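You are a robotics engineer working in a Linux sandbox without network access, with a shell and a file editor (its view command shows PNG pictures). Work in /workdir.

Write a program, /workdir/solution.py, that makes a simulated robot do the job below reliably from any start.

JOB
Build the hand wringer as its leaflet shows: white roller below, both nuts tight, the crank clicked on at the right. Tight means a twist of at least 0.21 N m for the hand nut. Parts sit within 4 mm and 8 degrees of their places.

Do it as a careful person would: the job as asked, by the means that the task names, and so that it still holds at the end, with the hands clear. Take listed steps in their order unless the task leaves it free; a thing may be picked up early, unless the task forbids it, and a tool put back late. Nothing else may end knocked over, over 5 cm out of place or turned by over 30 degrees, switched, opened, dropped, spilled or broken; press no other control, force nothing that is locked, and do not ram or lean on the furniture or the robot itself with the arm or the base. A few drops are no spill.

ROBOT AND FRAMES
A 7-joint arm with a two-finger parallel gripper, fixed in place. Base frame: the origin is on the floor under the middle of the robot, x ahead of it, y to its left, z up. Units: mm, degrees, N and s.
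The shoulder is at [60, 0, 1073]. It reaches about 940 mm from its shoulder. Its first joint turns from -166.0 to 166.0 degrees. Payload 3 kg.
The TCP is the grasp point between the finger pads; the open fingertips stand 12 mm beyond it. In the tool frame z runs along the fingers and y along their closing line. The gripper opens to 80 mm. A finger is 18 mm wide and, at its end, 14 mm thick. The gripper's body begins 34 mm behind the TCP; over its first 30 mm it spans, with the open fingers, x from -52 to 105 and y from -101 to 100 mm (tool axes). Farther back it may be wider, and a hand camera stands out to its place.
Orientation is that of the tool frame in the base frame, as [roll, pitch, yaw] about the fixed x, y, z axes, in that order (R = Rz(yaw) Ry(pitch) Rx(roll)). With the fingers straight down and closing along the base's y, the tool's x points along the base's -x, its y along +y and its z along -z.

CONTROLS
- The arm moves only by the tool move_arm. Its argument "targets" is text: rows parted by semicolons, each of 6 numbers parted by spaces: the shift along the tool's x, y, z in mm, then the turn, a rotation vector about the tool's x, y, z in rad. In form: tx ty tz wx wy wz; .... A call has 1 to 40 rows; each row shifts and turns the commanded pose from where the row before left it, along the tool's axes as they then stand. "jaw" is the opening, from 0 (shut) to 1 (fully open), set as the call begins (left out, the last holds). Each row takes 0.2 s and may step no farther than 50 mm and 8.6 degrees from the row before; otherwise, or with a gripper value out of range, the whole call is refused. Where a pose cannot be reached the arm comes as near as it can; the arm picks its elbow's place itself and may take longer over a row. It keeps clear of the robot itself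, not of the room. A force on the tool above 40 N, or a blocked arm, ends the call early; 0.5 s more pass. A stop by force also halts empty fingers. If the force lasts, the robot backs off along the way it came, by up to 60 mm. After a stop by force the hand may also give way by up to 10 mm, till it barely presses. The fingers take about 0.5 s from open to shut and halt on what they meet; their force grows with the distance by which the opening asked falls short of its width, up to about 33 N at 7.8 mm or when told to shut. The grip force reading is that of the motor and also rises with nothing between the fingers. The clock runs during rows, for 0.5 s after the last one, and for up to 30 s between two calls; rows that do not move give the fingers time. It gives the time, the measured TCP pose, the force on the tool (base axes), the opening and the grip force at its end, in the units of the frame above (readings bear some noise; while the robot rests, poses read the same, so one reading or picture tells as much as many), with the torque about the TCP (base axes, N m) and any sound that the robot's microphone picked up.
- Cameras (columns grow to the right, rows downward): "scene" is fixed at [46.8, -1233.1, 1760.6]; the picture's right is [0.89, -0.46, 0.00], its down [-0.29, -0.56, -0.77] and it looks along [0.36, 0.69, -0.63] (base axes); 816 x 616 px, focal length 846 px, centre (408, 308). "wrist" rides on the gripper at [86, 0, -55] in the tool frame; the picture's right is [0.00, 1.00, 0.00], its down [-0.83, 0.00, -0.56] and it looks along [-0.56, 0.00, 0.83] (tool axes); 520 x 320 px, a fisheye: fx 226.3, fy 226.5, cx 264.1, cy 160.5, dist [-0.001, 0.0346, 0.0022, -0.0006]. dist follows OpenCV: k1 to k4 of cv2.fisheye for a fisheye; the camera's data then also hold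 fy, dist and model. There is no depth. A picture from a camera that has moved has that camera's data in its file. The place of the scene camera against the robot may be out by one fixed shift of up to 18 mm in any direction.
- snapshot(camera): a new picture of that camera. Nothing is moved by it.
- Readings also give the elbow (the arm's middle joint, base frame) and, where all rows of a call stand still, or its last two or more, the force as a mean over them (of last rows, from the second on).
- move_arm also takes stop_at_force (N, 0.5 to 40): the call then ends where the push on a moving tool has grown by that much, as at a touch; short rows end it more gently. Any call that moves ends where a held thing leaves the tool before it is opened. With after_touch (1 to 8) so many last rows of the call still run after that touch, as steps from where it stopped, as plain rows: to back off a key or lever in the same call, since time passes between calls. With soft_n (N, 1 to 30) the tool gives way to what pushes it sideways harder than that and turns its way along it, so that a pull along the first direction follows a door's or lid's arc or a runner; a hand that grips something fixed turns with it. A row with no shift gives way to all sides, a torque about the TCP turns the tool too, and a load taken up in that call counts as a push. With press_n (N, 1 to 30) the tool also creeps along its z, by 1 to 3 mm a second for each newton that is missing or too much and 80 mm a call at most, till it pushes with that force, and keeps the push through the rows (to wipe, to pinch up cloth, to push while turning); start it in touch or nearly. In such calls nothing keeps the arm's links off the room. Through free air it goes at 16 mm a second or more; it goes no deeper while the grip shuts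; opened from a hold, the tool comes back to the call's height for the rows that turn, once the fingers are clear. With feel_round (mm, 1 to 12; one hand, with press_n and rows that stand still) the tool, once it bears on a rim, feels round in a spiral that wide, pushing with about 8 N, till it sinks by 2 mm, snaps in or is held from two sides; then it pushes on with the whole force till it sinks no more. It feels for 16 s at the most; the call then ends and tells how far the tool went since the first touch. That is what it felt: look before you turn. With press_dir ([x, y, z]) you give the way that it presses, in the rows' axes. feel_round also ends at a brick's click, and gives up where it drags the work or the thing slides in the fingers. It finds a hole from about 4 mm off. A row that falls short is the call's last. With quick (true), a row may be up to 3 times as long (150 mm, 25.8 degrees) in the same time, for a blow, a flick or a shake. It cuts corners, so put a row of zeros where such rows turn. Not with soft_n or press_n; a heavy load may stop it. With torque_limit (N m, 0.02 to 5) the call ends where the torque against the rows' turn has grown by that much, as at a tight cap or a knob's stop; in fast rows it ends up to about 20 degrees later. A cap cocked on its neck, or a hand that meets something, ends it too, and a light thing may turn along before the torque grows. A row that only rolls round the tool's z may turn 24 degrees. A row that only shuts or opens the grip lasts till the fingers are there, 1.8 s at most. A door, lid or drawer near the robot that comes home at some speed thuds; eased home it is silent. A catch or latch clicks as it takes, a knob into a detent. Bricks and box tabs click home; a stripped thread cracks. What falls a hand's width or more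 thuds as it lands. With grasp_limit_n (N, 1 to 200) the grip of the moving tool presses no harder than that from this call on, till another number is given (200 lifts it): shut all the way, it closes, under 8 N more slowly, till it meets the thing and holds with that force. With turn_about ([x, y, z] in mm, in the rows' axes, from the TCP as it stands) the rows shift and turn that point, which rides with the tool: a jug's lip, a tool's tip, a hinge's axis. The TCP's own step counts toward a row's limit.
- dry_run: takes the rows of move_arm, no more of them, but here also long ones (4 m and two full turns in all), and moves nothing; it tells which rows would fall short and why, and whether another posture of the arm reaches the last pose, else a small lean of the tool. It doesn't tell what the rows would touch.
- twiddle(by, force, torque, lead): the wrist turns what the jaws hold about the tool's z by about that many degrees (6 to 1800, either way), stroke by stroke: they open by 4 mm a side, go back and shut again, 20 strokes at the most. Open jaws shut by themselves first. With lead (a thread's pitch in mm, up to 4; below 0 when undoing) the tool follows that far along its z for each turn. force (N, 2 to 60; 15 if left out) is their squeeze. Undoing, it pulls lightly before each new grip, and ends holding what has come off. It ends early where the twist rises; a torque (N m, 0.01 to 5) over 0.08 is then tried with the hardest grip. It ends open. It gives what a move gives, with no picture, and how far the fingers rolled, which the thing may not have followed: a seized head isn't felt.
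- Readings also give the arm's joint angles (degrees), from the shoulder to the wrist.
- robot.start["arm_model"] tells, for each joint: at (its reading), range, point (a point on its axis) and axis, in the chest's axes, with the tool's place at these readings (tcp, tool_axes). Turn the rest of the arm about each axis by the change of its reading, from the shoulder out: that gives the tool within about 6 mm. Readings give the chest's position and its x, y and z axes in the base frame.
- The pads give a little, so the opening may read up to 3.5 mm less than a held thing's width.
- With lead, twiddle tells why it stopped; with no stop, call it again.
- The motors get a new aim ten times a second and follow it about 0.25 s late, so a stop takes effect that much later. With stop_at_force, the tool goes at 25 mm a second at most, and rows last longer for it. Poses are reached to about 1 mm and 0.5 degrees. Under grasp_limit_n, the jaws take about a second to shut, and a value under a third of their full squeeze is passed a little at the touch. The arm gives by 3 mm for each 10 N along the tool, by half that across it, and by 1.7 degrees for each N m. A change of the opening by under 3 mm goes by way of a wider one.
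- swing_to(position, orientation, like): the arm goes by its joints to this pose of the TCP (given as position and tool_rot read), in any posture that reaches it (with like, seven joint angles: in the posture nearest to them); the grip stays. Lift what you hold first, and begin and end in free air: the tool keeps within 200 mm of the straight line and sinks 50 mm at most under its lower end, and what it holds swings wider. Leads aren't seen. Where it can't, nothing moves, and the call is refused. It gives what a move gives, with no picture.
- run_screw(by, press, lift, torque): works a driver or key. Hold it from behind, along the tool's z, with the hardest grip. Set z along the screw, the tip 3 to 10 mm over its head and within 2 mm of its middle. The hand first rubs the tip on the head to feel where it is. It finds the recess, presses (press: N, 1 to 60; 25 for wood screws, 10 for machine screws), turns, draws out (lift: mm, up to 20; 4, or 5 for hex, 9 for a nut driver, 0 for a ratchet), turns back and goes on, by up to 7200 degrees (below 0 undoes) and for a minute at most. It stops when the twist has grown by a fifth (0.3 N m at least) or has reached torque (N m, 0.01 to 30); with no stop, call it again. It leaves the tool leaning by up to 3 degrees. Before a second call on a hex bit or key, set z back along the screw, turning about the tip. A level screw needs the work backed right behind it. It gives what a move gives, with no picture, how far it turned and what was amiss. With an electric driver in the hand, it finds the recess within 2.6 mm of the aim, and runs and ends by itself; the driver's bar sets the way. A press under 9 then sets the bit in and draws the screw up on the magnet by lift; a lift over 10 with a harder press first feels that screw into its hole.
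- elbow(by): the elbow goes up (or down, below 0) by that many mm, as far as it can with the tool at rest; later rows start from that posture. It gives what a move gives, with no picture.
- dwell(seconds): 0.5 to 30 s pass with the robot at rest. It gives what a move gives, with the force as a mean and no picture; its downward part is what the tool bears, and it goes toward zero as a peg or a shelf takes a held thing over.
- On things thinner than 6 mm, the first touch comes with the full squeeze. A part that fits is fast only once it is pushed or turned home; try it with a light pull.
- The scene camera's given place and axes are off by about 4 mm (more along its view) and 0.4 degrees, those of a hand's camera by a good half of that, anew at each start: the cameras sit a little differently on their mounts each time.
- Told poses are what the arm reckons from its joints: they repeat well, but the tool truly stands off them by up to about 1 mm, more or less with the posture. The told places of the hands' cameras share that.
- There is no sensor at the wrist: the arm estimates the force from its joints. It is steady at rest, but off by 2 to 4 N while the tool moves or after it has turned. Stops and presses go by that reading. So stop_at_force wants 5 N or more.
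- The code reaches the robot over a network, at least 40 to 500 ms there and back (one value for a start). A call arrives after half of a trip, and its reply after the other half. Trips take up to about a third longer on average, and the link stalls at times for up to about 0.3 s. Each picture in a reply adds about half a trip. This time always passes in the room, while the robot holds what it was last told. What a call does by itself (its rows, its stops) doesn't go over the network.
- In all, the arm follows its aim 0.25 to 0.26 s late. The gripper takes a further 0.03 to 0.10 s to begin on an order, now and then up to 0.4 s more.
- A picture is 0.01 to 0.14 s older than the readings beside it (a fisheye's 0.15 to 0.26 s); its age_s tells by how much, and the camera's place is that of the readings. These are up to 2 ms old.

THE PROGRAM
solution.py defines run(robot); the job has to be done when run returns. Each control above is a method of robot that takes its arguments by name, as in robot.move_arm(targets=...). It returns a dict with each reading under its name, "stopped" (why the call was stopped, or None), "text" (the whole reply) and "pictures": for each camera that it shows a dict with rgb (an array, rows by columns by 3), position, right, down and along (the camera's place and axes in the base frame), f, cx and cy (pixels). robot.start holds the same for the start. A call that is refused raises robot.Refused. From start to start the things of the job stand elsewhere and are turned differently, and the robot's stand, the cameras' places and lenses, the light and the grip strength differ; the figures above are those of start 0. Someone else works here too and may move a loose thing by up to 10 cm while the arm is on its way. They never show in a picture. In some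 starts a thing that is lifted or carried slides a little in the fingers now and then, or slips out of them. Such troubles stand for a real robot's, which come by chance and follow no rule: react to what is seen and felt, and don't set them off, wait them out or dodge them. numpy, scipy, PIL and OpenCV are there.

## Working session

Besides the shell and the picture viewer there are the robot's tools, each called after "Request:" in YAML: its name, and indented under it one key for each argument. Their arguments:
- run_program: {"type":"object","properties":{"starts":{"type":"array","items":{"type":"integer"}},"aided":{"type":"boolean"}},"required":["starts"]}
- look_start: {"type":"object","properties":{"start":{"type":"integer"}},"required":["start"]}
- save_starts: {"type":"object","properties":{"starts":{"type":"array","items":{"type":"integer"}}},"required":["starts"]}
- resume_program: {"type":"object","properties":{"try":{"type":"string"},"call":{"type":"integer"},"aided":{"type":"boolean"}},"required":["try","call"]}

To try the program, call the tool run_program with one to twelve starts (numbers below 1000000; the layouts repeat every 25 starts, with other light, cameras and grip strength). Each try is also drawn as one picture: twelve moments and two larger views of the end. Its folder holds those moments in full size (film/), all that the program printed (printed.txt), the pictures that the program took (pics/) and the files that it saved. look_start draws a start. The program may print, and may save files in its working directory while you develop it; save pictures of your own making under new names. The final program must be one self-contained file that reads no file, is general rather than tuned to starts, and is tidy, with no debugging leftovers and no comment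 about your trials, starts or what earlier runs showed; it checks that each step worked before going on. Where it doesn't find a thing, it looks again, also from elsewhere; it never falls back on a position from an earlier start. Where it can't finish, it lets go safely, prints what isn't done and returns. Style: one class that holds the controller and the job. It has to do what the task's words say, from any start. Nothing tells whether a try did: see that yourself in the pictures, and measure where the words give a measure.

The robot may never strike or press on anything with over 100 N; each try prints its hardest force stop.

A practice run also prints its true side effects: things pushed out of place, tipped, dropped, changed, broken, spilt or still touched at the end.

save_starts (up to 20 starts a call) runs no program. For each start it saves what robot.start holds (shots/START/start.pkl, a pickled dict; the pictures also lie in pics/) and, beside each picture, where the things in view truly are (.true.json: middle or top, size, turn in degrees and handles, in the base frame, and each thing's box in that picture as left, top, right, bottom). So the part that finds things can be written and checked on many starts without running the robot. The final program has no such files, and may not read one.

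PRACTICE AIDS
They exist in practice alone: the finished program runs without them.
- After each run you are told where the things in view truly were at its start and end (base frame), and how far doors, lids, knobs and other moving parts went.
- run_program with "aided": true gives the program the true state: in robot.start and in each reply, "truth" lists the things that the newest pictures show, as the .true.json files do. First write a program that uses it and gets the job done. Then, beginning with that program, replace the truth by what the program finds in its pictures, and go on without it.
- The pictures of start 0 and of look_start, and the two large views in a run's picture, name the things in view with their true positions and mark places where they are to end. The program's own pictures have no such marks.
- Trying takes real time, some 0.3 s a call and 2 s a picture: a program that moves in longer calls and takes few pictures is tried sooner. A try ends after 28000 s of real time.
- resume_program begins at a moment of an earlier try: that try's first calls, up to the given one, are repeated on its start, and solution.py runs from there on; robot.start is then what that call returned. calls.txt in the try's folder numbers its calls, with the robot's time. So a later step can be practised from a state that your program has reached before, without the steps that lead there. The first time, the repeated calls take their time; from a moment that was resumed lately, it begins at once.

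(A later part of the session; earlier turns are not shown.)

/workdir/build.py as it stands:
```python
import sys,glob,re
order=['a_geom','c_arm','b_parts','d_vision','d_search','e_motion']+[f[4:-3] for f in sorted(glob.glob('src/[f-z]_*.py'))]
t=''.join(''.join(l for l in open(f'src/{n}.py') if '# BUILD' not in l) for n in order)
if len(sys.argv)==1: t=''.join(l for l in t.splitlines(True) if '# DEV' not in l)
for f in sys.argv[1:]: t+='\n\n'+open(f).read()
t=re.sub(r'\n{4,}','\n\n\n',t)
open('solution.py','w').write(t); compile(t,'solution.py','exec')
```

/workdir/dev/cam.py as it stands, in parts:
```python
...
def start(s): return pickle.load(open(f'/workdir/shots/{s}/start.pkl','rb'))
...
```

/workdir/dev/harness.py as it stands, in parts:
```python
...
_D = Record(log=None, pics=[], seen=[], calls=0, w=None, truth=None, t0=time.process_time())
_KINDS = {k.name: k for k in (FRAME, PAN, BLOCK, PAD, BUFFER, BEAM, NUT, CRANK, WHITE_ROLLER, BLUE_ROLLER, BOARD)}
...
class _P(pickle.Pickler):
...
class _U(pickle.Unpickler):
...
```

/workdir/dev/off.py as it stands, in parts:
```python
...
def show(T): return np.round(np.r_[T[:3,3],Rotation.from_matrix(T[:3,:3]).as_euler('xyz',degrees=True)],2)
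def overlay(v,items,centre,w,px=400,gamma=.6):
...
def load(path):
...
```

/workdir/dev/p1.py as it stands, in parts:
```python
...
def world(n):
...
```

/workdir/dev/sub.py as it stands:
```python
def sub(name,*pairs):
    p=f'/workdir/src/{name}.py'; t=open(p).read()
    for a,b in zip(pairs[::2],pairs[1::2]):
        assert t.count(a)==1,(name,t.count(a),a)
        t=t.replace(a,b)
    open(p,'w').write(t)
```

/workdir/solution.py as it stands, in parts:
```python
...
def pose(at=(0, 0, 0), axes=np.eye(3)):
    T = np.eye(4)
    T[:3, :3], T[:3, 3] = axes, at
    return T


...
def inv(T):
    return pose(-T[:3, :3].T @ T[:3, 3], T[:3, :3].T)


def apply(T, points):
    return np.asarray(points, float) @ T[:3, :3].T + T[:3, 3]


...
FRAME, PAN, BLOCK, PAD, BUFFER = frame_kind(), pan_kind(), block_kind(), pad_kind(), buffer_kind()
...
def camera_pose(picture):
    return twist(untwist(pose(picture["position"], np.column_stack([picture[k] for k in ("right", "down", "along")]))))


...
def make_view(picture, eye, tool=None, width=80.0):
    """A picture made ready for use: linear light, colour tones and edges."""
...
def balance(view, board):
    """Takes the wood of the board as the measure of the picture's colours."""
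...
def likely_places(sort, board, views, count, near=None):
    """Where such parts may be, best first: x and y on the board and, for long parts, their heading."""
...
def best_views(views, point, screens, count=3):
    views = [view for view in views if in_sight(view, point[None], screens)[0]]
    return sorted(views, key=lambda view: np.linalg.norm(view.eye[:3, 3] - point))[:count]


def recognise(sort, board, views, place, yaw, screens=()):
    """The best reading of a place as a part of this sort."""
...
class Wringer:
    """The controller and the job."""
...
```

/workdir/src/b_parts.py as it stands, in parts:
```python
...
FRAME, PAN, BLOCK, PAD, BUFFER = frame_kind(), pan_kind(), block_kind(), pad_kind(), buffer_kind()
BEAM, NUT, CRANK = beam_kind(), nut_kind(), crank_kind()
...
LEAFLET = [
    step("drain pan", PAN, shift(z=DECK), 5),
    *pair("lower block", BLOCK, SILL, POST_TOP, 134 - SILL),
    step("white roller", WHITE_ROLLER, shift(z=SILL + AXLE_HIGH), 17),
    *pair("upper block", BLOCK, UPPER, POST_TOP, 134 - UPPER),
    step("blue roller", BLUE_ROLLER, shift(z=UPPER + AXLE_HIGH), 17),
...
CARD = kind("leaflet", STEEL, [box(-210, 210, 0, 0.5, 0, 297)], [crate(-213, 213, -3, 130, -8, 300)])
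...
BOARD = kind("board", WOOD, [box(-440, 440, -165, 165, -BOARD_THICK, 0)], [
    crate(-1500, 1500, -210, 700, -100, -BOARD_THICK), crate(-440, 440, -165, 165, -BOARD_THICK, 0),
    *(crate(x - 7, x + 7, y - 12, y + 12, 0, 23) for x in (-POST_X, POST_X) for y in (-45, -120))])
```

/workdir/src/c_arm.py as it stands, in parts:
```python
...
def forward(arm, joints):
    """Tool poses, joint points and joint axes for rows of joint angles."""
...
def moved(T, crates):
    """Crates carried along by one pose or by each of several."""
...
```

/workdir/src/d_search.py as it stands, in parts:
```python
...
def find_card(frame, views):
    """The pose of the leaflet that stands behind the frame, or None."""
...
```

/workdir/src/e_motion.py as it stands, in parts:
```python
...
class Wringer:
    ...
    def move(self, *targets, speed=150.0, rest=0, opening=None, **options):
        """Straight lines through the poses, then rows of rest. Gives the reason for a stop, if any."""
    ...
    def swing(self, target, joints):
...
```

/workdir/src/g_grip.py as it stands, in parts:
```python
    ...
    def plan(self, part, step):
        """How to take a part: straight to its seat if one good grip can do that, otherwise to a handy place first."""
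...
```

```bash
cd /workdir && ls runs runs/010_start4 && ./lg 010_start4 | tail -40; cat dev/off.py dev/p1.py dev/sub.py
```

```text
runs:
003_start9
004_start12
005_start12
006_start15
006_start6
006_start9
007_start0
007_start1
007_start14
007_start17
007_start20
007_start37
007_start4
007_start7
008_start1
008_start17
008_start2
009_start17
010_start21
010_start4
010_start8

runs/010_start4:
calls.txt
film
film.png
log.txt
pics
printed.txt
seen.pkl
solution.py
state_106.pkl
state_110.pkl
state_128.pkl
state_132.pkl
state_215.pkl
state_219.pkl
state_235.pkl
state_239.pkl
state_24.pkl
state_257.pkl
state_261.pkl
state_280.pkl
state_284.pkl
state_41.pkl
state_46.pkl
state_64.pkl
state_68.pkl
state_86.pkl
state_90.pkl
   c272 t538 move_  [-483.2 -122.0 46.6] F [-1.42 -1.84 -1.50] w 24.10  
 #82 held pressure pad [-483.5 -122.0 32.9 0.07 -0.17 97.0] score 0.26 pics [73]
   slide [0.13 0.09 0.26 -0.01 -0.02 0.04]
   c274 t540 swing  [-483.7 -122.2 229.9] F [-1.34 -0.63 -2.10] w 24.10  
   c275 t543 swing  [-205.4 15.7 231.7] F [-0.14 -1.70 -2.80] w 24.10  
   c276 t544 swing  [125.3 0.14 229.7] F [0.78 0.78 -3.50] w 24.10  
   c277 t546 swing  [124.9 -0.07 224.2] F [0.99 -1.98 -2.90] w 24.10  
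   c278 t547 move_  [125.4 -0.07 183.7] F [0.14 -1.56 -2.70] w 24.10  
 #83 held pressure pad [125.0 -0.00 170.0 1.13 -0.18 0.07] score 0.23 pics [74]
   slide [0.19 0.08 0.06 -0.01 -0.98 0.03]
 #84 frame frame [-0.41 0.03 -0.01 0.00 0.00 0.00] score 0.79 pics [74]
   c280 t549 move_  [125.6 0.53 176.6] F [0.42 -0.71 -2.90] w 24.10  
== MARK lined call 280 cpu 166
   c281 t551 move_ stop_at_force=7 [125.6 0.60 159.6] F [0.42 -1.98 0.10] w 24.10  
offset [0.48 0.13 20.7]
   c282 t553 move_ jaw=0.43 [125.4 0.39 158.5] F [1.41 -1.13 0.40] w 34.00  
   c283 t554 move_  [125.2 0.18 200.8] F [0.78 -1.06 -0.60] w 34.00  
 #85 built pressure pad [125.0 -0.00 125.0 -0.00 0.00 -0.00] score 0.30 pics [75]
  truth pressure pad [-124.7 0.74 138.7] 0 [868.0, 894.0]
  truth pressure pad [125.7 0.32 138.9] 0 [868.0, 894.0]
== MARK left buffer call 284 cpu 166
   c285 t557 move_ jaw=1.00 [125.3 0.39 201.2] F [0.78 -0.07 0.00] w 79.80  
   c286 t558 swing  [125.9 0.03 230.4] F [0.35 -0.64 0.00] w 79.80  
   c287 t561 swing  [-335.2 -141.3 229.8] F [-0.43 -1.41 2.10] w 79.80  
   c288 t562 swing  [-334.7 -141.1 88.3] F [-0.93 -3.32 2.40] w 79.80  
   c290 t564 move_ jaw=0.50 [-334.5 -141.0 88.5] F [-0.50 -2.90 1.60] w 39.70  
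   c291 t566 swing  [-313.2 -121.6 62.0] F [-1.07 -2.47 1.20] w 39.70  
 #86 kept buffer [-313.1 -121.9 -0.39 0.02 0.00 -0.26] score 0.62 pics [76, 77]
plan 5.48 grip [0.00 0.00 17.0 -180.0 0.00 -45.0] skew [0.00 0.00 0.00 0.00 0.00 0.00] open 40 direct True change 0.32 0.83
   c293 t569 move_ stop_at_force=10 [-312.9 -121.6 17.1] F [0.71 0.85 0.60] w 39.70  
   c294 t571 move_ jaw=0.00 [-312.8 -121.6 17.1] F [1.91 1.34 0.30] w 21.30  
   c295 t572 move_  [-313.1 -121.8 61.2] F [0.21 0.21 -0.10] w 21.30  
 #87 held buffer [-313.3 -121.7 44.2 -0.68 -0.85 -0.35] score 0.49 pics [78]
   slide [-0.62 0.02 0.26 -0.01 1.18 -0.00]
   c297 t574 swing  [-313.5 -122.3 230.2] F [0.92 1.77 0.40] w 21.30  
   c298 t577 swing  [-235.5 -55.9 231.5] F [1.84 2.12 -0.60] w 0.00 {'stopped': 'the held thing left the tool; the commanded pose is now the measured one', 'heard': 'thud'} 
Traceback (most recent call last):
<run_path>.Lost: a part slipped out of the fingers
import sys; sys.path.insert(0,'/workdir/src')
from d_search import *
import pickle, glob, os, cam as C
np.set_printoptions(suppress=True,linewidth=200,precision=2)
def show(T): return np.round(np.r_[T[:3,3],Rotation.from_matrix(T[:3,:3]).as_euler('xyz',degrees=True)],2)
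def overlay(v,items,centre,w,px=400,gamma=.6):
    centre=np.asarray(centre,float); d=unit(centre-v.eye[:3,3]); L=np.linalg.norm(centre-v.eye[:3,3])
    ex=unit(np.cross(v.eye[:3,1] if abs(d[2])>.95 else -EZ,d)); ey=np.cross(d,ex)
    a=(np.arange(px)+.5)*w/px-w/2
    uv=project(v,centre+a[None,:,None]*ex+a[:,None,None]*ey).astype(np.float32)
    im=cv2.remap(v.rgb,uv[...,0],uv[...,1],cv2.INTER_CUBIC); im=(255*(im/255.)**gamma).astype(np.uint8)
    for body,T in items:
        q=outline(body,T,v).points-v.eye[:3,3]
        q=q[q@d>1]
        for x,y in ((np.c_[q@ex,q@ey]/(q@d)[:,None]*L+w/2)*px/w).astype(int):
            if 0<=x<px-1 and 0<=y<px-1: im[y:y+1+(px>250),x:x+1+(px>250)]=(255,0,255)
    return im
KINDS={'drain pan':PAN,'bearing block':BLOCK,'pressure pad':PAD,'buffer':BUFFER,'top beam':BEAM,'hand nut':NUT,'crank':CRANK,'drive roller':WHITE_ROLLER,'top roller':BLUE_ROLLER}
def load(path):
    n=int(path.split('start')[1]); D=pickle.load(open(path+'/shots.pkl','rb')); V=[]
    for s in D['shots']:
        tool=pose(s['p'],s['R']); v=make_view(s['pic'],camera_pose(s['pic']),tool,s['width']); v.name=s['name']; v.thing=s.get('thing'); V.append(v)
    told=inv(V[0].tool)@V[0].eye
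    o,R=C.workframe(n); cal=[v for v in V if v.name=='cal']
    F,mount=calibrate(pose(o,R),told,cal,(10,8,6,4,3,2,1.5))
    for v in V: v.eye=v.tool@mount; balance(v,F@BOARD_AT)
    return Record(n=n,V=V,F=F,F0=pose(o,R),mount=mount,told=told,truth=D['truth'],start=D['start'])
RUNS=sorted(glob.glob('/workdir/runs/00[67]_start*'))
import sys; sys.path.insert(0,'/workdir')
import solution as S
from solution import *
import cam as C, warnings; warnings.simplefilter('ignore')
K={'drain pan':PAN,'bearing block':BLOCK,'pressure pad':PAD,'buffer':BUFFER,'top beam':BEAM,'hand nut':NUT,'crank':CRANK,'drive roller':WHITE_ROLLER,'top roller':BLUE_ROLLER}
S._D.log=open('/dev/null','w')
def world(n):
    st=C.start(n); w=Wringer(Record(start=st)); S._D.w=w; o,R=C.workframe(n); w.place_frame(pose(o,R))
    p=st['pictures']['scene']; v=make_view(p,camera_pose(p)); F=fit(FRAME.body,w.frame,[v],(10,10,10,.1,.1,1),(10,8,5,3,2)); v.eye=w.frame@inv(F)@v.eye
    w.card=find_card(w.frame,[balance(v,w.board)])
    if w.card is None: w.card=w.frame@shift(20,120,-7)@turn(EX,-30)
    for t in C.truth(n):
        k=K.get(t['name'])
        if not k: continue
        T=turn(EZ,t['yaw']); c=apply(inv(w.board),t['centre'])[:2]
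        if 'roller' in t['name']: T=T@turn(EZ,-90)
        elif t['tilt']>80: T=T@turn(EX if k is BUFFER else EY,90)
        elif t['tilt']:
            b=np.abs(c)-(440,165); out=w.board[:3,b.argmax()]*np.sign(c[b.argmax()]); T=turn(np.cross(EZ,out),t['tilt'])@T
        w.loose.append(Record(kind=k,pose=pose(t['centre'])@T@pose(-k.middle),tipped=0<t['tilt']<80,score=.4))
    return w
def one(n):
    w=world(n); out=f'{n}:'
    for step in LEAFLET:
        parts=[p for p in w.loose if p.kind is step.kind]
        if parts:
            part=parts[0]; out+=' '+step.kind.name.split()[-1][:3]; t0=time.time()
            for i in range(3):
                try: plan=w.plan(part,step)
                except Trouble as e: out+=' FAIL'+S._f(inv(w.frame)@part.pose); break
                out+=f'{plan.cost:.0f}'+('s' if plan.skew[1,1]<1 else '')
                if plan.seat is not None: break
                out+='>'; part.pose=aimed(EZ*np.sign(plan.end[2,2]),plan.end[:3,0],plan.end[:3,3]) if abs(plan.end[2,2])>.9 else plan.end; part.handy=True
            if time.time()-t0>4: out+=f'({time.time()-t0:.0f}s)'
            w.forget(part)
        w.built[step.name]=Record(kind=step.kind,pose=w.frame@step.seat)
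    return out
if __name__=='__main__':
    import multiprocessing as mp
    cv2.setNumThreads(1)
    with mp.Pool(2) as P:
        for o in P.imap(one,[int(a) for a in sys.argv[1:]] or range(25)): print(o,flush=True)
def sub(name,*pairs):
    p=f'/workdir/src/{name}.py'; t=open(p).read()
    for a,b in zip(pairs[::2],pairs[1::2]):
        assert t.count(a)==1,(name,t.count(a),a)
        t=t.replace(a,b)
    open(p,'w').write(t)
```

```bash
cd /workdir && ./lg 008_start17 | tail -30; ls runs/008_start17 runs/009_start17; ./lg 009_start17 | tail -40
```

```text
 #72 frame frame [-0.06 -0.22 -0.05 0.00 0.00 0.03] score 0.78 pics [68]
   c274 t479 move_  [124.9 -0.28 179.0] F [-0.35 1.34 1.90] w 20.30  
== MARK lined call 274 cpu 72
   c275 t481 move_ stop_at_force=7 [125.0 -0.20 157.9] F [1.49 0.35 -0.70] w 20.30  
offset [0.03 0.21 4.23]
   c276 t482 move_ jaw=0.38 [125.1 -0.27 158.0] F [0.07 0.64 -0.10] w 30.40  
   c277 t484 move_  [125.0 -0.65 204.3] F [0.35 0.35 -0.60] w 30.40  
 #73 built buffer [125.0 -0.00 137.0 -0.00 0.00 0.00] score 0.30 pics [69]
  truth buffer [-125.8 1.81 147.1] 0 [880.0, 900.0]
  truth buffer [124.5 0.30 147.2] 0 [880.0, 900.0]
== MARK top beam call 278 cpu 72
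   c279 t486 move_ jaw=1.00 [125.0 -0.51 204.1] F [0.42 0.85 -0.70] w 79.60  
   c280 t487 swing  [125.8 0.05 229.9] F [0.28 0.14 0.20] w 79.60  
   c281 t489 swing  [364.8 -75.3 230.5] F [0.14 -0.28 -0.60] w 79.60  
   c282 t490 swing  [364.1 -75.4 155.9] F [0.57 -0.42 -1.30] w 79.60  
   c284 t492 move_ jaw=0.95 [364.1 -75.5 155.4] F [-0.78 0.07 -1.60] w 75.60  
   c285 t498 swing  [389.4 -107.2 56.3] F [0.99 3.53 4.10] w 75.60  
 #74 kept top beam [392.8 -59.7 -0.07 0.05 -0.00 86.3] score 0.32 pics [70, 71]
plan 79.26 grip [-25.0 0.00 17.0 180.0 -30.0 0.00] roll 0 open 76 direct True change 0.49 0.02
   c287 t501 move_ stop_at_force=10 [390.4 -84.2 16.6] F [0.42 -0.85 0.70] w 75.60  
   c288 t502 move_ jaw=0.00 [390.5 -84.4 16.9] F [1.34 0.21 -0.40] w 57.80  
   c289 t504 move_  [390.7 -89.6 60.2] F [0.14 -1.13 -1.10] w 57.80  
 #75 held top beam [392.4 -65.7 43.2 0.24 0.09 86.3] score 0.61 pics [72]
   slide [-0.46 0.01 0.20 -0.01 -0.06 0.01]
   c291 t506 swing  [389.5 -88.9 350.9] F [-0.42 -0.42 -1.40] w 57.80  
   c292 swing_to REFUSED it found no way there; nothing moved
   c293 t508 move_  [304.3 -70.6 350.3] F [-0.00 -1.13 -1.60] w 57.80 {'out of reach, approached as far as the arm can': 'row 4 (row 4: joint 7 at its end (1 is at the shoulder); short by 26.0 mm and 6.0 degrees)'} 
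Traceback (most recent call last):
<run_path>.Trouble: the arm did not get there (None)
runs/008_start17:
calls.txt
film
film.png
log.txt
pics
printed.txt
seen.pkl
solution.py
state_103.pkl
state_120.pkl
state_124.pkl
state_142.pkl
state_146.pkl
state_164.pkl
state_168.pkl
state_184.pkl
state_188.pkl
state_206.pkl
state_210.pkl
state_229.pkl
state_234.pkl
state_24.pkl
state_253.pkl
state_257.pkl
state_274.pkl
state_278.pkl
state_38.pkl
state_42.pkl
state_59.pkl
state_63.pkl
state_99.pkl

runs/009_start17:
calls.txt
film
film.png
log.txt
pics
printed.txt
seen.pkl
solution.py
state_278.pkl
== MARK top beam call 278 cpu 0
Traceback (most recent call last):
<run_path>.Trouble: the top beam cannot be gripped where it lies
```

```bash
cd /workdir && ./lg 010_start21 | tail -22; ./lg 010_start21 'card|found'; ls runs/010_start21; cat dev/p2.py
```

```text
   c248 t476 swing  [-416.4 -89.0 195.8] F [-0.28 3.96 -0.30] w 34.20  
   c250 t479 swing  [-353.8 12.4 196.9] F [0.49 0.78 -1.70] w 34.20  
collect blue roller 0 []
collect white roller 0 []
collect drain pan 0 []
collect buffer 2 [0.50 0.48 0.10]
 #62 found buffer [-462.9 -190.5 -11.8 0.00 0.00 -0.15] score 0.50 pics [66, 65]
 #63 found buffer [-223.3 -137.8 0.17 0.00 0.01 0.67] score 0.48 pics [65, 66]
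collect crank 1 [0.31 0.19 0.08 0.06]
 #64 found crank [220.7 -42.0 -0.08 -0.02 0.00 -7.48] score 0.31 pics [62, 63]
collect bearing block 0 []
collect pressure pad 1 [0.13 0.07 0.00 0.00 0.08 0.17 0.13 0.13 0.08 0.07 0.13 0.08 0.20 0.09 0.03 0.06 0.07 0.05 0.07]
 #65 found pressure pad [459.3 -113.4 5.18 -71.2 70.1 -163.8] score 0.20 pics [63, 62]
collect hand nut 2 [0.14 0.00 0.00 0.00 0.12 0.08 0.00 0.11 0.36 0.14 0.30 0.05 0.10 0.04 0.10 0.12 0.03 0.05]
 #66 found hand nut [320.2 2.62 0.05 -0.00 0.00 -0.05] score 0.36 pics [62, 63]
 #67 found hand nut [233.7 39.1 -0.16 -0.00 0.01 12.5] score 0.30 pics [62, 64]
collect top beam 1 [0.57 0.13 0.08 0.20 0.11 0.10]
 #68 found top beam [458.8 -153.4 -2.68 -0.53 3.87 0.64] score 0.57 pics [63, 62]
Traceback (most recent call last):
<run_path>.Trouble: the pressure pad cannot be gripped where it lies
card [29.4 144.0 -7.63 -29.8 -0.16 2.42]
 #0 found blue roller [-0.48 -204.7 21.7 0.00 0.04 -0.02] score 0.48 pics [7, 5]
 #1 found white roller [0.16 -129.9 19.8 0.00 -0.02 -0.03] score 0.43 pics [7, 0]
 #2 found drain pan [-300.5 24.6 -0.05 -0.06 0.01 0.06] score 0.38 pics [10, 9]
 #3 found buffer [-223.4 -137.6 -0.49 0.00 0.00 0.05] score 0.54 pics [8, 10]
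 #4 found buffer [-462.8 -190.2 -12.2 0.00 -0.00 -0.11] score 0.39 pics [9, 8]
 #5 found crank [220.8 -41.6 -0.04 -0.01 0.02 -7.58] score 0.34 pics [5, 6]
 #6 found bearing block [-423.1 -53.9 -0.18 0.01 0.00 8.76] score 0.30 pics [10, 9]
 #7 found bearing block [-200.4 -30.9 -0.52 -0.00 -0.02 90.0] score 0.23 pics [10, 8]
 #8 found bearing block [-221.3 -229.6 -0.71 0.01 0.01 136.1] score 0.22 pics [8, 9]
 #9 found bearing block [-345.0 -131.8 -0.26 0.00 0.00 111.3] score 0.21 pics [9, 8]
 #10 found pressure pad [-454.1 -105.4 -11.9 -0.00 -0.00 4.74] score 0.25 pics [9, 10]
 #11 found hand nut [319.4 2.63 -0.12 -0.00 0.00 1.49] score 0.38 pics [5, 6]
 #12 found hand nut [234.1 39.5 -0.29 0.00 0.00 9.77] score 0.35 pics [5, 6]
 #13 found top beam [458.7 -152.5 -2.42 0.51 4.28 0.59] score 0.54 pics [6, 5]
 #41 found bearing block [-380.0 -193.1 0.43 0.01 0.01 122.8] score 0.29 pics [39, 38]
 #56 found pressure pad [-358.9 -164.2 0.29 0.00 -0.00 90.1] score 0.30 pics [54]
 #62 found buffer [-462.9 -190.5 -11.8 0.00 0.00 -0.15] score 0.50 pics [66, 65]
 #63 found buffer [-223.3 -137.8 0.17 0.00 0.01 0.67] score 0.48 pics [65, 66]
 #64 found crank [220.7 -42.0 -0.08 -0.02 0.00 -7.48] score 0.31 pics [62, 63]
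 #65 found pressure pad [459.3 -113.4 5.18 -71.2 70.1 -163.8] score 0.20 pics [63, 62]
 #66 found hand nut [320.2 2.62 0.05 -0.00 0.00 -0.05] score 0.36 pics [62, 63]
 #67 found hand nut [233.7 39.1 -0.16 -0.00 0.01 12.5] score 0.30 pics [62, 64]
 #68 found top beam [458.8 -153.4 -2.68 -0.53 3.87 0.64] score 0.57 pics [63, 62]
calls.txt
film
film.png
log.txt
pics
printed.txt
seen.pkl
solution.py
state_110.pkl
state_114.pkl
state_138.pkl
state_142.pkl
state_164.pkl
state_168.pkl
state_184.pkl
state_188.pkl
state_224.pkl
state_228.pkl
state_23.pkl
state_39.pkl
state_44.pkl
state_68.pkl
state_72.pkl
state_90.pkl
state_94.pkl
from p1 import *
for n,k in ((6,PAN),(24,BEAM),(0,BEAM),(20,BEAM),(5,BEAM),(17,BEAM),(22,BEAM),(3,BEAM),(18,BEAM)):
    w=world(n); part=[p for p in w.loose if p.kind is k][0]
    if k is BEAM: w.loose=[p for p in w.loose if p.kind in (BEAM,NUT,CRANK)]
    print(n,k.name,S._f(inv(w.frame)@part.pose),'shoulder in part',apply(inv(part.pose),w.arm.points[1]),'card',S._f(inv(w.frame)@w.card))
    for p in w.loose:
        q=apply(inv(part.pose),p.pose[:3,3])
        if p is not part and abs(q[0])<150 and abs(q[1])<140: print('   near',p.kind.name,q)
    O=w.ways_to_grip(part,False)
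    if not O: continue
    T=np.array([o.tool for o in O]); q,sp=postures(w.arm,T)
    room=np.array([w.clearance(o.tool,o.opening,without=part,floor=False)[0] for o in O]); fl=np.array([separation(moved(o.tool[None],hand_crates(o.opening)),moved(w.board,BOARD.crates[:2]))[0] for o in O])
    print('  ',len(O),'reach',(sp>3).sum(),'room',(room>.8).sum(),'floor',(fl>.4).sum(),'all',((sp>3)&(room>.8)&(fl>.4)).sum())
    p=w.plan_direct(part,[s for s in LEAFLET if s.kind is k][0])
    if p: print('   ',p.cost,p.strain,S._f(p.hold),S._f(p.skew),p.opening,postures(w.arm,p.tool)[0])
print(C.start(0)['arm_model']['range'])
```

View /workdir/runs/010_start21/film.png

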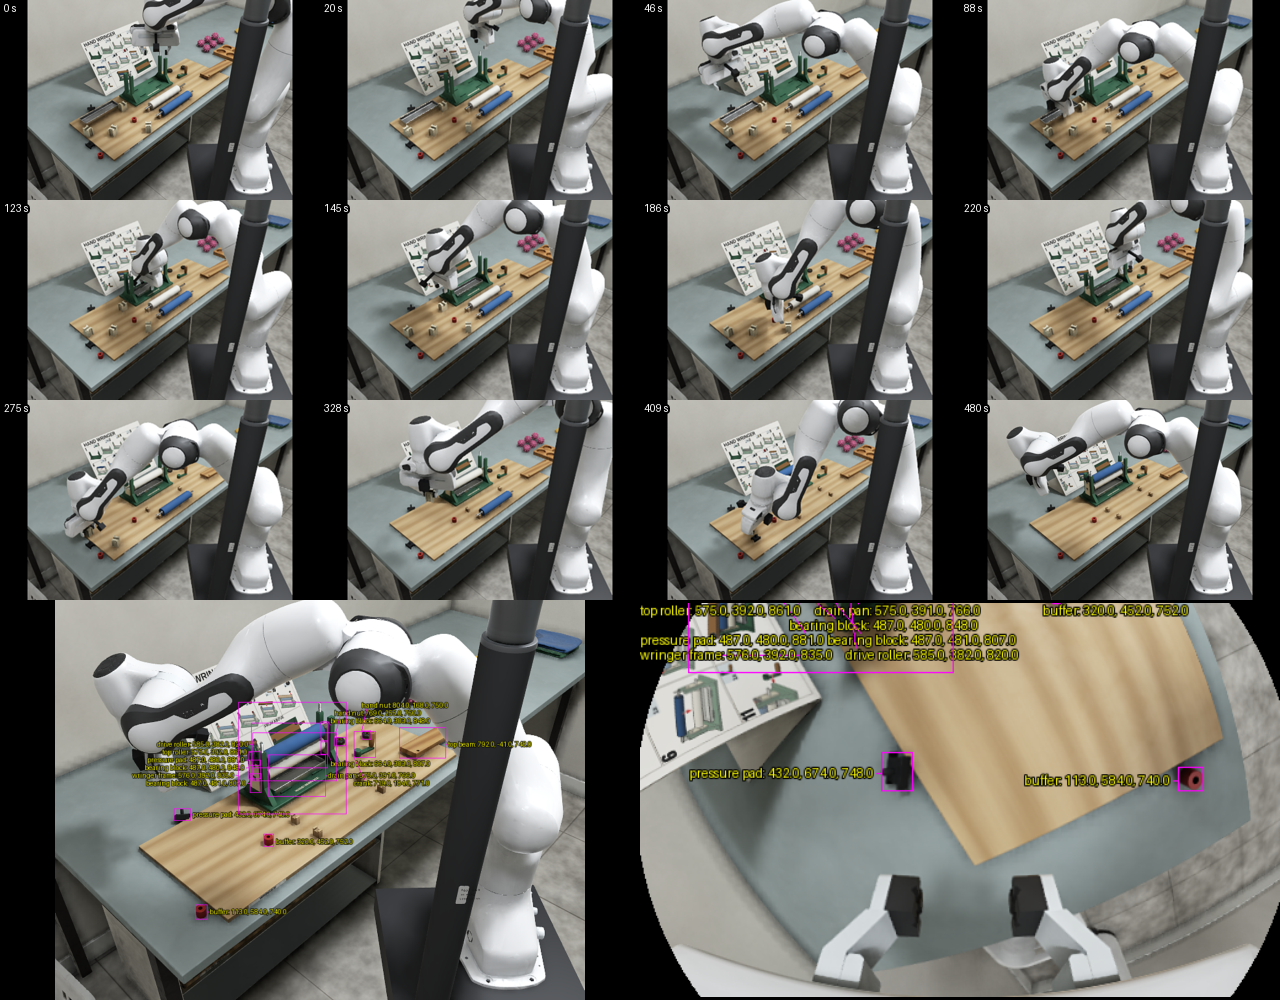

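```bash
cd /workdir && cat > dev/sn.py <<'EOF'
import sys; sys.path.insert(0,'/workdir'); sys.path.insert(0,'/workdir/dev')
import solution as S
from solution import *
import pickle, glob, cam as C, warnings; warnings.simplefilter('ignore')
from off import overlay, show
S._D.log=sys.stdout
def seen(run):
    path=glob.glob(f'/workdir/runs/{run}*')[0] if not glob.glob(f'/workdir/runs/{run}') else f'/workdir/runs/{run}'
    D=Record(**pickle.load(open(path+'/seen.pkl','rb'))); D.path=path; D.cache={}
    def view(i):
        if i not in D.cache:
            p=D.pics[i]
            v=make_view(p['pic'],p['tool']@D.mount,p['tool'],p['width']) if p['tool'] is not None else make_view(p['pic'],p.get('eye',camera_pose(p['pic'])))
            if p['tool'] is not None:
                v.wood[1:]=D.wood[1:]; balance(v,D.board).wood[1:]=D.wood[1:]
            else: balance(v,D.board)
            v.index=i; D.cache[i]=v
        return D.cache[i]
    D.view=view
    return D
def state(run,call):
    path=glob.glob(f'/workdir/runs/{run}*')[0] if not glob.glob(f'/workdir/runs/{run}') else f'/workdir/runs/{run}'
    w=S._D.w=Wringer.__new__(Wringer); vars(w).update(S._U(open(f'{path}/state_{call}.pkl','rb')).load()); return w
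def tiles(ims,name,cols=4):
    h=max(i.shape[0] for i in ims); w=max(i.shape[1] for i in ims); rows=-(-len(ims)//cols)
    out=np.zeros((rows*h,min(cols,len(ims))*w,3),np.uint8)
    for k,i in enumerate(ims): out[k//cols*h:k//cols*h+i.shape[0],k%cols*w:k%cols*w+i.shape[1]]=i
    cv2.imwrite(f'/workdir/v/{name}.png',out[...,::-1])
if __name__=='__main__':
    D=seen(sys.argv[1]); ims=[]
    for a in sys.argv[2:]:
        if a[0]=='p': ims.append(D.pics[int(a[1:])]['pic']['rgb']); continue
        what,kind,T,idx=D.seen[int(a)]; k=S._KINDS[kind]
        for i in idx[-2:]: ims.append(overlay(D.view(i),[(k.body,T)],apply(T,k.middle),k.size.max()*1.25+35,300))
    tiles(ims,'sn',4 if ims[0].shape[1]<=320 else 2)
EOF
cat > dev/t1.py <<'EOF'
from sn import *
D=seen('010_start21'); w=state('010_start21',228); V=[D.view(i) for i in range(62,68)]
print(apply(inv(D.board),[432,674,748]))
ims=[]
for VV in (V,[D.view(i) for i in (0,5,6,7,8,9,10)]):
  for place,yaw in likely_places(PAD,D.board,VV,8):
    r=recognise(PAD,D.board,VV,place,yaw,[(FRAME.body,D.frame)])
    print(place,r.score,r.tipped,None if r.pose is None else show(inv(D.board)@r.pose))
    if abs(place[0]+300)<30 and place[1]>150:
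        for v in best_views(VV,r.pose[:3,3],()): ims.append(overlay(v,[(PAD.body,r.pose)],r.pose[:3,3],80,300))
ims+=[overlay(V[-1],[],[432,674,748],80,300)]
tiles(ims,'a')
EOF
python build.py dev/harness.py; cd dev; python t1.py
```

```text
[-302.53  181.53    5.06]
[-307.5  180. ] 0.12824208196542172 True [-313.33  170.15   13.51  178.54   21.7   -91.21]
[ -10. -225.] 0.07461657789952253 False [ -17.19 -217.35  -12.03   -0.     -0.     61.13]
[ 57.5 155. ] 0.1761364592749328 False [  60.94  154.96   16.94 -180.     58.     89.94]
[95. 85.] 0.1043005760008818 False [ 92.79  86.49  33.1  136.     0.    33.64]
[-42.5 155. ] 0.16860251885456023 True [-28.47 148.08  10.92   0.97  45.76  90.18]
[-262.5 -225. ] 0.08332473957426262 False [-259.95 -212.28  -11.96   -0.      0.     89.75]
[-450.   -97.5] 0.13491893158259355 True [-448.48 -106.74   -6.15   -0.99  -42.81    1.74]
[-185.  250.] 0.12594898838997506 False [-190.88  246.24    4.89  180.     58.     19.73]
[-305.   177.5] 0.13754031843129846 False [-304.02  178.21  -11.88   -0.     -0.     48.48]
[-455.  -20.] 0.25012157942769736 False [-455.26  -22.08  -11.92   -0.01   -0.      4.71]
[ -35. -225.] 0.07490793771030586 False [ -35.98 -199.94    0.46 -169.1    90.    100.5 ]
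[-205.  105.] 0.12525925982503683 False [-202.16  104.6    17.08  180.     58.      1.73]
[317.5  85. ] 0.08256436665885053 False [323.04  87.38  21.18 136.     0.   -57.5 ]
[-287.5 -225. ] 0.06959163933347423 False [-284.72 -212.44  -12.2     0.      0.     89.89]
[235. 120.] 0.0797930296510148 False [ 243.89  114.67   17.91   90.     -0.   -111.18]
[-597.5   65. ] 0.05856608178198003 False [-591.83   64.38  -12.11   -0.      0.     -0.81]
```

View /workdir/v/a.png

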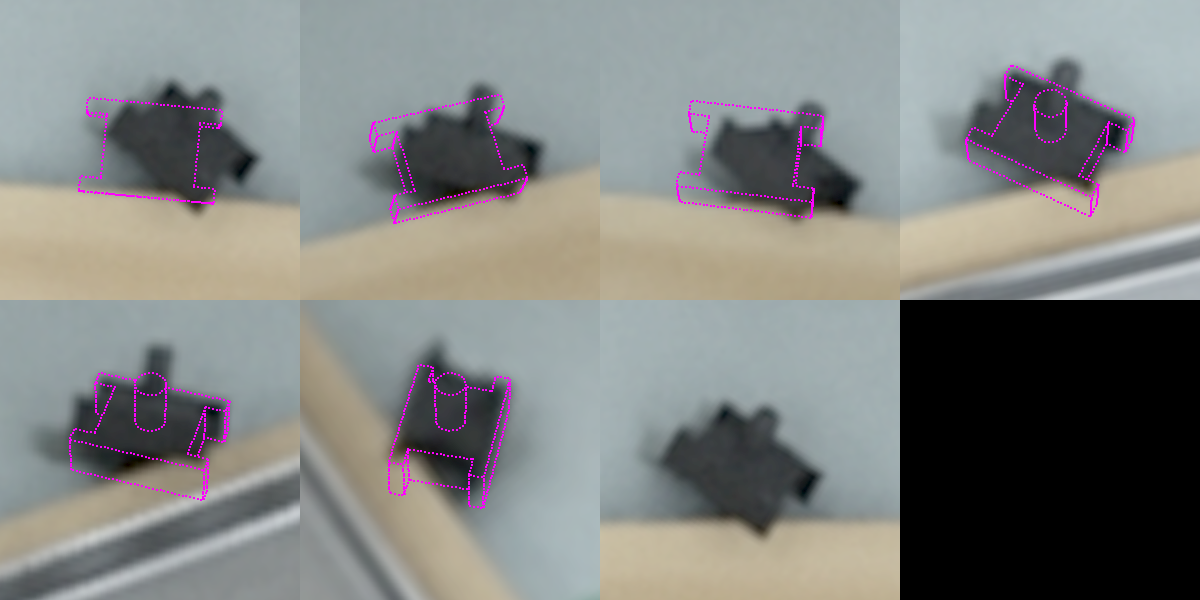

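```bash
cd /workdir && cat > dev/t2.py <<'EOF'
from sn import *
D=seen('008_start17'); w=state('008_start17',278)
w.card=find_card(w.frame,[D.view(i) for i in range(5)]); print(show(inv(w.frame)@w.card))
S._P(open('/workdir/runs/009_start17/state_278.pkl','wb')).dump(vars(w))
for p in w.loose: print(p.kind.name,show(inv(w.frame)@p.pose))
for st in LEAFLET[-4:]:
    for p in w.loose:
        if p.kind is st.kind:
            pl=w.plan(p,st); print(st.name,pl.cost,show(pl.hold),pl.seat is not None)
EOF
cd dev; python t2.py; echo /workdir/runs/009_start17/state_278.pkl > ../resume.txt
```

```text
[-15.35 128.33  -7.42 -29.74  -0.06  -3.55]
crank [ 269.7  -140.02    0.65    0.02    0.   -102.5 ]
hand nut [205.91 -37.68   0.18  -0.     0.01   9.57]
hand nut [295.65 -21.75   0.2   -0.01   0.    -1.04]
top beam [392.82 -59.23   0.14   0.05   0.01  86.3 ]
top beam 63.63693452309356 [-20.     0.    16.55 180.   -30.     0.  ] True
left hand nut 19.24347304115553 [  0.   0.  14. 180.   0.   0.] True
left hand nut 17.878161008120486 [  -0.    -0.    15.9 -180.   -20.    60. ] False
right hand nut 19.24347304115553 [  0.   0.  14. 180.   0.   0.] True
right hand nut 17.878161008120486 [  -0.    -0.    15.9 -180.   -20.    60. ] False
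crank 0.15599162502296562 [  0.     0.    13.13 180.     0.     0.  ] False
```

Request:
resume_program:
  try: "008_start17"
  call: 278
  aided: true

```text
start 17: the program ran to its end; ended at 509 s after 15 calls; force stops 0; side effects: wr beam is still touched; picture: runs/011_start17/film.png
truly, at the start (base frame, mm): drain pan middle [380.0, 584.0, 752.0], turned -139.0 degrees; bearing block middle [308.0, 415.0, 762.0], turned 86.0 degrees; bearing block middle [206.0, 531.0, 750.0], turned 161.0 degrees; bearing block middle [547.0, 658.0, 750.0], turned -180.0 degrees; bearing block middle [423.0, 399.0, 762.0], turned -114.0 degrees; pressure pad middle [395.0, 334.0, 755.0], turned 154.0 degrees; buffer middle [351.0, 368.0, 752.0], turned 32.0 degrees; pressure pad middle [276.0, 493.0, 755.0], turned 9.0 degrees; buffer middle [333.0, 326.0, 740.0], turned 99.0 degrees; drive roller middle [599.0, 255.0, 765.0], turned 45.0 degrees; top roller middle [537.0, 211.0, 765.0], turned 45.0 degrees; top beam middle [918.0, 37.0, 749.0], turned -139.0 degrees; hand nut middle [801.0, 185.0, 750.0], turned 110.0 degrees; hand nut middle [876.0, 132.0, 750.0], turned 42.0 degrees; crank middle [751.0, 52.0, 771.0], turned -148.0 degrees
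truly, at the end (base frame, mm): drain pan middle [682.0, 357.0, 766.0], turned -45.0 degrees; bearing block middle [593.0, 445.0, 848.0], turned -45.0 degrees; bearing block middle [770.0, 268.0, 848.0], turned 135.0 degrees; bearing block middle [770.0, 268.0, 807.0], turned 135.0 degrees; bearing block middle [593.0, 445.0, 807.0], turned 135.0 degrees; pressure pad middle [594.0, 445.0, 881.0], turned -45.0 degrees; buffer middle [594.0, 446.0, 890.0], turned -135.0 degrees; pressure pad middle [770.0, 268.0, 881.0], turned -45.0 degrees; buffer middle [770.0, 268.0, 890.0], turned -65.0 degrees; drive roller middle [692.0, 347.0, 820.0], turned 45.0 degrees; top roller middle [681.0, 357.0, 861.0], turned 45.0 degrees; top beam middle [882.0, 83.0, 1083.0], turned -147.0 degrees; hand nut middle [801.0, 185.0, 750.0], turned 110.0 degrees; hand nut middle [876.0, 132.0, 750.0], turned 42.0 degrees; crank middle [751.0, 52.0, 771.0], turned -148.0 degrees
CRASH lse forward(self.arm, joints)[0][0], joints)
    ~~~~~~~~~~^^^^^^^^^^^^^^^^^^^^^^^^^^^^^^^^^^^^^^^^^^^^^^^^^^^^^^^^^^^^^^^^^^^^^^^^^^^^^^^^^^^^^^
  File "solution.py", line 978, in swing
    raise Trouble(f"the arm did not get there ({stopped})")
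<run_path>.Trouble: the arm did not get there (None)
```

```bash
cd /workdir && ./lg 011 . 400; tail -4 runs/011_start17/calls.txt | cut -c1-600; python -c "
import pickle; s=pickle.load(open('shots/17/start.pkl','rb')); print(s['arm_model']['range'], s['joint angles'], [k for k in s])"
```

```text
== MARK top beam call 278 cpu 0
   c279 t486 move_ jaw=1.00 [124.7 -0.36 204.3] F [0.28 0.85 -0.90] w 79.60  
   c280 t487 swing  [125.8 -0.09 230.8] F [0.21 1.48 1.00] w 79.60  
   c281 t490 swing  [364.5 -75.9 230.6] F [0.21 -0.49 -1.20] w 79.60  
   c282 t491 swing  [364.8 -75.0 155.0] F [-0.07 -0.21 -0.70] w 79.60  
   c284 t493 move_ jaw=0.95 [364.8 -75.0 155.4] F [0.28 -0.14 -0.20] w 75.60  
   c285 t498 swing  [389.5 -101.6 55.5] F [1.70 2.12 3.80] w 75.60  
 #0 kept top beam [392.9 -59.5 0.23 0.05 0.02 86.2] score 0.30 pics [0, 1]
plan 63.64 grip [-20.0 0.00 16.6 180.0 -30.0 0.00] skew [0.00 0.00 0.00 0.00 0.00 0.00] open 76 direct True change 0.27 0.06
   c287 t501 move_ stop_at_force=10 [391.4 -79.1 16.6] F [-0.07 0.78 0.40] w 75.60  
   c288 t503 move_ jaw=0.00 [391.5 -79.4 16.6] F [-0.35 1.63 0.70] w 57.80  
   c289 t504 move_  [391.0 -83.8 59.6] F [-0.71 0.99 -2.20] w 57.80  
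 #1 held top beam [392.5 -65.2 43.9 -0.02 0.18 86.4] score 0.60 pics [2]
   slide [-0.58 -0.01 0.25 -0.01 -0.10 0.02]
   c291 t507 swing  [390.5 -84.4 350.2] F [-0.71 1.41 -0.90] w 57.80  
   c292 swing_to REFUSED it found no way there; nothing moved
   c293 t509 move_  [330.2 -71.9 350.5] F [-0.49 -0.35 -1.80] w 57.80 {'out of reach, approached as far as the arm can': 'row 3 (row 3: joint 7 at its end (1 is at the shoulder); short by 27.0 mm and 6.0 degrees)'} 
   POSTURE from [10.8 49.8 -26.1 50.9 44.8 64.9 115.6] wanted [37.4 27.0 1.25 81.2 -32.2 71.2 -86.1] got [46.1 65.1 -83.3 71.1 88.9 73.9 118.7]
Traceback (most recent call last):
<run_path>.Trouble: the arm did not get there (None)
289 504.2 s move_arm
290 504.8 s snapshot
291 506.8 s swing_to
292 508.8 s move_arm
[[-164.0, 164.0], [-99.0, 99.0], [-164.0, 164.0], [6.0, 174.0], [-164.0, 164.0], [-33.0, 179.0], [-209.0, 119.0]] [70.4, -28.4, 1.1, 145.2, 0.6, 63.2, 71.1] ['stopped', 'text', 'time_s', 'position', 'tool_rot', 'contact_force', 'ft_torque', 'width', 'grip_force', 'joint angles', 'elbow', 'chest position', 'chest axes', 'pictures', 'arm_model']
```

```bash
cd /workdir && cat > /tmp/e.py <<'EOF'
import sys; sys.path.insert(0,'/workdir/dev')
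from sub import sub
sub('e_motion','''        except self.robot.Refused:
            stopped = self.move(target)
''','''        except self.robot.Refused:
            if np.abs(joints - self.joints).max() > 15:
                halfway = (joints + self.joints) / 2
                self.swing(forward(self.arm, halfway)[0][0], halfway)
                return self.swing(target, joints)
            stopped = self.move(target)
''')
EOF
python /tmp/e.py; python build.py dev/harness.py
```

```text
(no output)
```

Request:
resume_program:
  try: "008_start17"
  call: 278
  aided: true

```text
start 17: the program ran to its end; ended at 555 s after 42 calls; force stops 0; side effects: none; picture: runs/012_start17/film.png
truly, at the start (base frame, mm): drain pan middle [380.0, 584.0, 752.0], turned -139.0 degrees; bearing block middle [308.0, 415.0, 762.0], turned 86.0 degrees; bearing block middle [206.0, 531.0, 750.0], turned 161.0 degrees; bearing block middle [547.0, 658.0, 750.0], turned -180.0 degrees; bearing block middle [423.0, 399.0, 762.0], turned -114.0 degrees; pressure pad middle [395.0, 334.0, 755.0], turned 154.0 degrees; buffer middle [351.0, 368.0, 752.0], turned 32.0 degrees; pressure pad middle [276.0, 493.0, 755.0], turned 9.0 degrees; buffer middle [333.0, 326.0, 740.0], turned 99.0 degrees; drive roller middle [599.0, 255.0, 765.0], turned 45.0 degrees; top roller middle [537.0, 211.0, 765.0], turned 45.0 degrees; top beam middle [918.0, 37.0, 749.0], turned -139.0 degrees; hand nut middle [801.0, 185.0, 750.0], turned 110.0 degrees; hand nut middle [876.0, 132.0, 750.0], turned 42.0 degrees; crank middle [751.0, 52.0, 771.0], turned -148.0 degrees
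truly, at the end (base frame, mm): drain pan middle [682.0, 357.0, 766.0], turned -45.0 degrees; bearing block middle [593.0, 445.0, 848.0], turned -45.0 degrees; bearing block middle [770.0, 268.0, 848.0], turned 135.0 degrees; bearing block middle [770.0, 268.0, 807.0], turned 135.0 degrees; bearing block middle [593.0, 445.0, 807.0], turned 135.0 degrees; pressure pad middle [594.0, 445.0, 881.0], turned -45.0 degrees; drive roller middle [692.0, 347.0, 820.0], turned 45.0 degrees; top roller middle [681.0, 357.0, 861.0], turned 45.0 degrees; top beam middle [682.0, 357.0, 908.0], turned 135.0 degrees; hand nut middle [801.0, 184.0, 750.0], turned 111.0 degrees; hand nut middle [876.0, 132.0, 750.0], turned 42.0 degrees; crank middle [751.0, 52.0, 771.0], turned -148.0 degrees; wringer frame middle [682.0, 356.0, 835.0], turned -45.0 degrees; wringer board middle [622.0, 296.0, 747.0], turned -45.0 degrees; wringer leaflet middle [833.0, 522.0, 863.0], turned -48.0 degrees; dryer ball middle [1162.0, -56.0, 756.0], turned -131.0 degrees
CRASH ~^^^^^^
  File "solution.py", line 1357, in fetch
    self.pick_up(part, plan)
    ~~~~~~~~~~~~^^^^^^^^^^^^
  File "solution.py", line 1319, in pick_up
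    raise Trouble(f"the fingers did not close square on the {part.kind.name}")
<run_path>.Trouble: the fingers did not close square on the hand nut
```

```bash
cd /workdir && ./lg 012 . 330 | tail -n +15
```

```text
   c291 t507 swing  [389.9 -85.0 350.8] F [-0.21 1.06 -0.60] w 57.60  
   c292 swing_to REFUSED it found no way there; nothing moved
   c293 swing_to REFUSED it found no way there; nothing moved
   c294 t509 swing  [291.8 -48.8 331.0] F [0.71 -0.56 -3.10] w 57.60  
   c295 t512 swing  [189.3 -23.3 323.3] F [-1.63 -0.92 -5.60] w 57.60  
   c296 t515 swing  [-20.0 -0.31 350.6] F [-0.42 -2.68 -6.10] w 57.60  
   c297 t516 swing  [-19.2 -0.11 226.2] F [-1.06 -2.90 -6.20] w 57.60  
   c298 t517 move_  [-19.7 -0.10 216.3] F [-0.64 -2.05 -6.80] w 57.60  
 #2 held top beam [-3.06 -0.32 196.0 0.08 4.52 0.11] score 0.57 pics [3]
   slide [-2.35 0.01 0.85 0.02 -4.49 -0.03]
 #3 frame frame [0.00 0.00 0.00 -0.00 0.00 -0.00] score 0.00 pics [3]
   c300 t519 move_  [-18.3 -0.03 210.2] F [-0.28 -2.26 -6.90] w 57.60  
== MARK lined call 300 cpu 1
   c301 t520 move_ stop_at_force=7 [-18.1 0.54 205.6] F [-0.35 -0.64 0.30] w 57.60 {'stopped': "stopped in row 4: touch"
offset [0.41 0.56 28.7]
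   c302 t526 move_ press_n=8 feel_round=3 press_dir=[-0.569, -0.001, 0.822] [-21.2 0.69 177.6] F [-0.42 1.41 -0.90] w 57.60 {'stopped': 'stopped in row 10: it sank and bears again, or is held from two sides; the commanded pose is now the measured one', 'mean force': [-0.37, -0.4, 3.22], 'the tool went since the first touch': [-1
offset [-3.17 0.62 -0.00]
   c303 t527 move_ jaw=0.85 [-21.2 0.69 177.6] F [-0.14 0.57 -0.60] w 67.50  
   c304 t529 move_  [-20.8 0.95 234.7] F [0.42 0.42 -0.20] w 67.50  
 #4 built top beam [0.00 0.00 158.0 0.00 0.00 -0.00] score 0.30 pics [4]
  truth top beam [-0.64 1.05 165.2] 0 [901.0, 915.0]
== MARK left hand nut call 305 cpu 1
   c306 t530 move_ jaw=1.00 [-20.9 0.81 236.0] F [0.57 0.99 -0.50] w 79.40  
   c307 t532 swing  [-21.0 0.51 270.3] F [0.28 0.85 0.50] w 79.40  
   c308 t535 swing  [227.5 -43.7 270.3] F [-0.85 2.69 2.00] w 79.40  
   c309 t537 swing  [227.7 -43.8 89.9] F [-0.42 1.41 3.30] w 79.40  
   c311 t538 move_ jaw=0.59 [227.7 -43.9 89.6] F [0.07 1.63 2.60] w 47.50  
   c312 t540 swing  [227.7 -44.4 181.0] F [1.41 1.98 1.80] w 47.50  
   c313 t544 swing  [205.5 -38.1 180.8] F [-0.49 0.78 -1.20] w 47.50  
   c314 t545 swing  [206.0 -38.0 149.5] F [-0.92 0.64 -0.60] w 47.50  
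   c315 t547 move_  [205.8 -37.6 59.5] F [-0.92 0.21 -0.20] w 47.50  
 #5 kept hand nut [206.0 -37.4 -0.04 -0.01 0.00 8.42] score 0.38 pics [5, 6]
plan 19.24 grip [0.00 0.00 14.0 180.0 0.00 0.00] skew [0.00 0.00 0.00 0.00 0.00 10.00] open 47 direct True change 0.36 1.15
   c317 t551 move_ stop_at_force=10 [205.8 -37.1 14.3] F [0.57 -0.28 -1.30] w 47.50  
   c318 t552 move_ jaw=0.00 [205.8 -37.1 14.2] F [0.64 -0.64 -1.30] w 31.70  
   c319 t554 move_ jaw=0.59 [205.8 -37.1 14.2] F [0.85 -0.57 -0.90] w 46.70  
   c320 t555 move_  [205.8 -37.4 59.1] F [-0.42 -0.14 -0.70] w 46.70  
Traceback (most recent call last):
<run_path>.Trouble: the fingers did not close square on the hand nut
```

```bash
cd /workdir && for r in 010_start4 010_start8 010_start21; do ./lg $r 'plan|jaw=0.00|slide' | grep -A2 'skew' | grep -A2 -E 'skew \[0.00 0.00 0.00 (-?[1-9]|0.00 -?0.00 -?[1-9])'; done; for r in 010_start4 010_start8 010_start21 008_start17 008_start1/; do ./lg $r 'slide' | awk '{gsub(/[\[\]]/,""); if ($2*$2>1||$4*$4>1||$6*$6>4) print}'; echo; done
```

```text
   slide 0.03 0.01 1.48 -0.00 0.20 -0.10

   slide -1.07 -0.02 0.04 -0.03 0.29 0.01

   slide -0.41 0.07 1.21 -0.03 1.08 0.17

   slide 1.05 -0.02 -0.28 0.02 -0.85 0.07
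   slide 1.64 0.00 0.49 -0.00 -0.50 -0.00

sed: can't read /workdir/runs/008_start1/*/log.txt: No such file or directory
```

```bash
cd /workdir && cat > dev/t3.py <<'EOF'
from p1 import *
def draw(w,n,s=.42):
    im=np.full((int(760*s),int(1400*s),3),255,np.uint8); F=inv(w.frame)
    px=lambda P: np.int32((P[...,:2]*(1,-1)+(700,350))*s)
    def cr(c,col,fill=False):
        P=np.array([c[:,3]+c[:,:3]@(c[:,4]*q) for q in itertools.product((-1,1),repeat=3)]); h=cv2.convexHull(px(P))
        cv2.polylines(im,[h],True,col,1,cv2.LINE_AA)
    for c in moved(F@w.board,BOARD.crates[1:]): cr(c,(150,120,60))
    for c in FRAME.crates: cr(c,(0,120,0))
    for c in moved(F@w.card,CARD.crates): cr(c,(120,120,120))
    col={BEAM:(200,100,0),PAN:(100,100,160),NUT:(0,0,0),PAD:(0,0,0),BUFFER:(255,0,0),BLOCK:(170,170,0),CRANK:(0,160,0)} if 0 else {}
    for p in w.loose:
        for c in moved(F@p.pose,p.kind.crates): cr(c,{'top beam':(200,100,0),'drain pan':(100,100,220),'buffer':(255,0,0),'bearing block':(170,170,0),'crank':(0,160,0)}.get(p.kind.name,(0,0,0)))
    o=px(apply(F,w.arm.points[1])); cv2.circle(im,tuple(o.tolist()),int(790*s),(255,0,255),1); cv2.circle(im,tuple(o.tolist()),int(300*s),(255,0,255),1)
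    cv2.putText(im,str(n),(5,25),0,.9,(0,0,0),2); return im
if __name__=='__main__':
    from sn import tiles
    tiles([draw(world(int(n)),n) for n in sys.argv[1:]],'a',3)
EOF
cd dev; python t3.py 3 18 20 24 6 0 22 5 9 11 12 14
```

```text
(no output)
```

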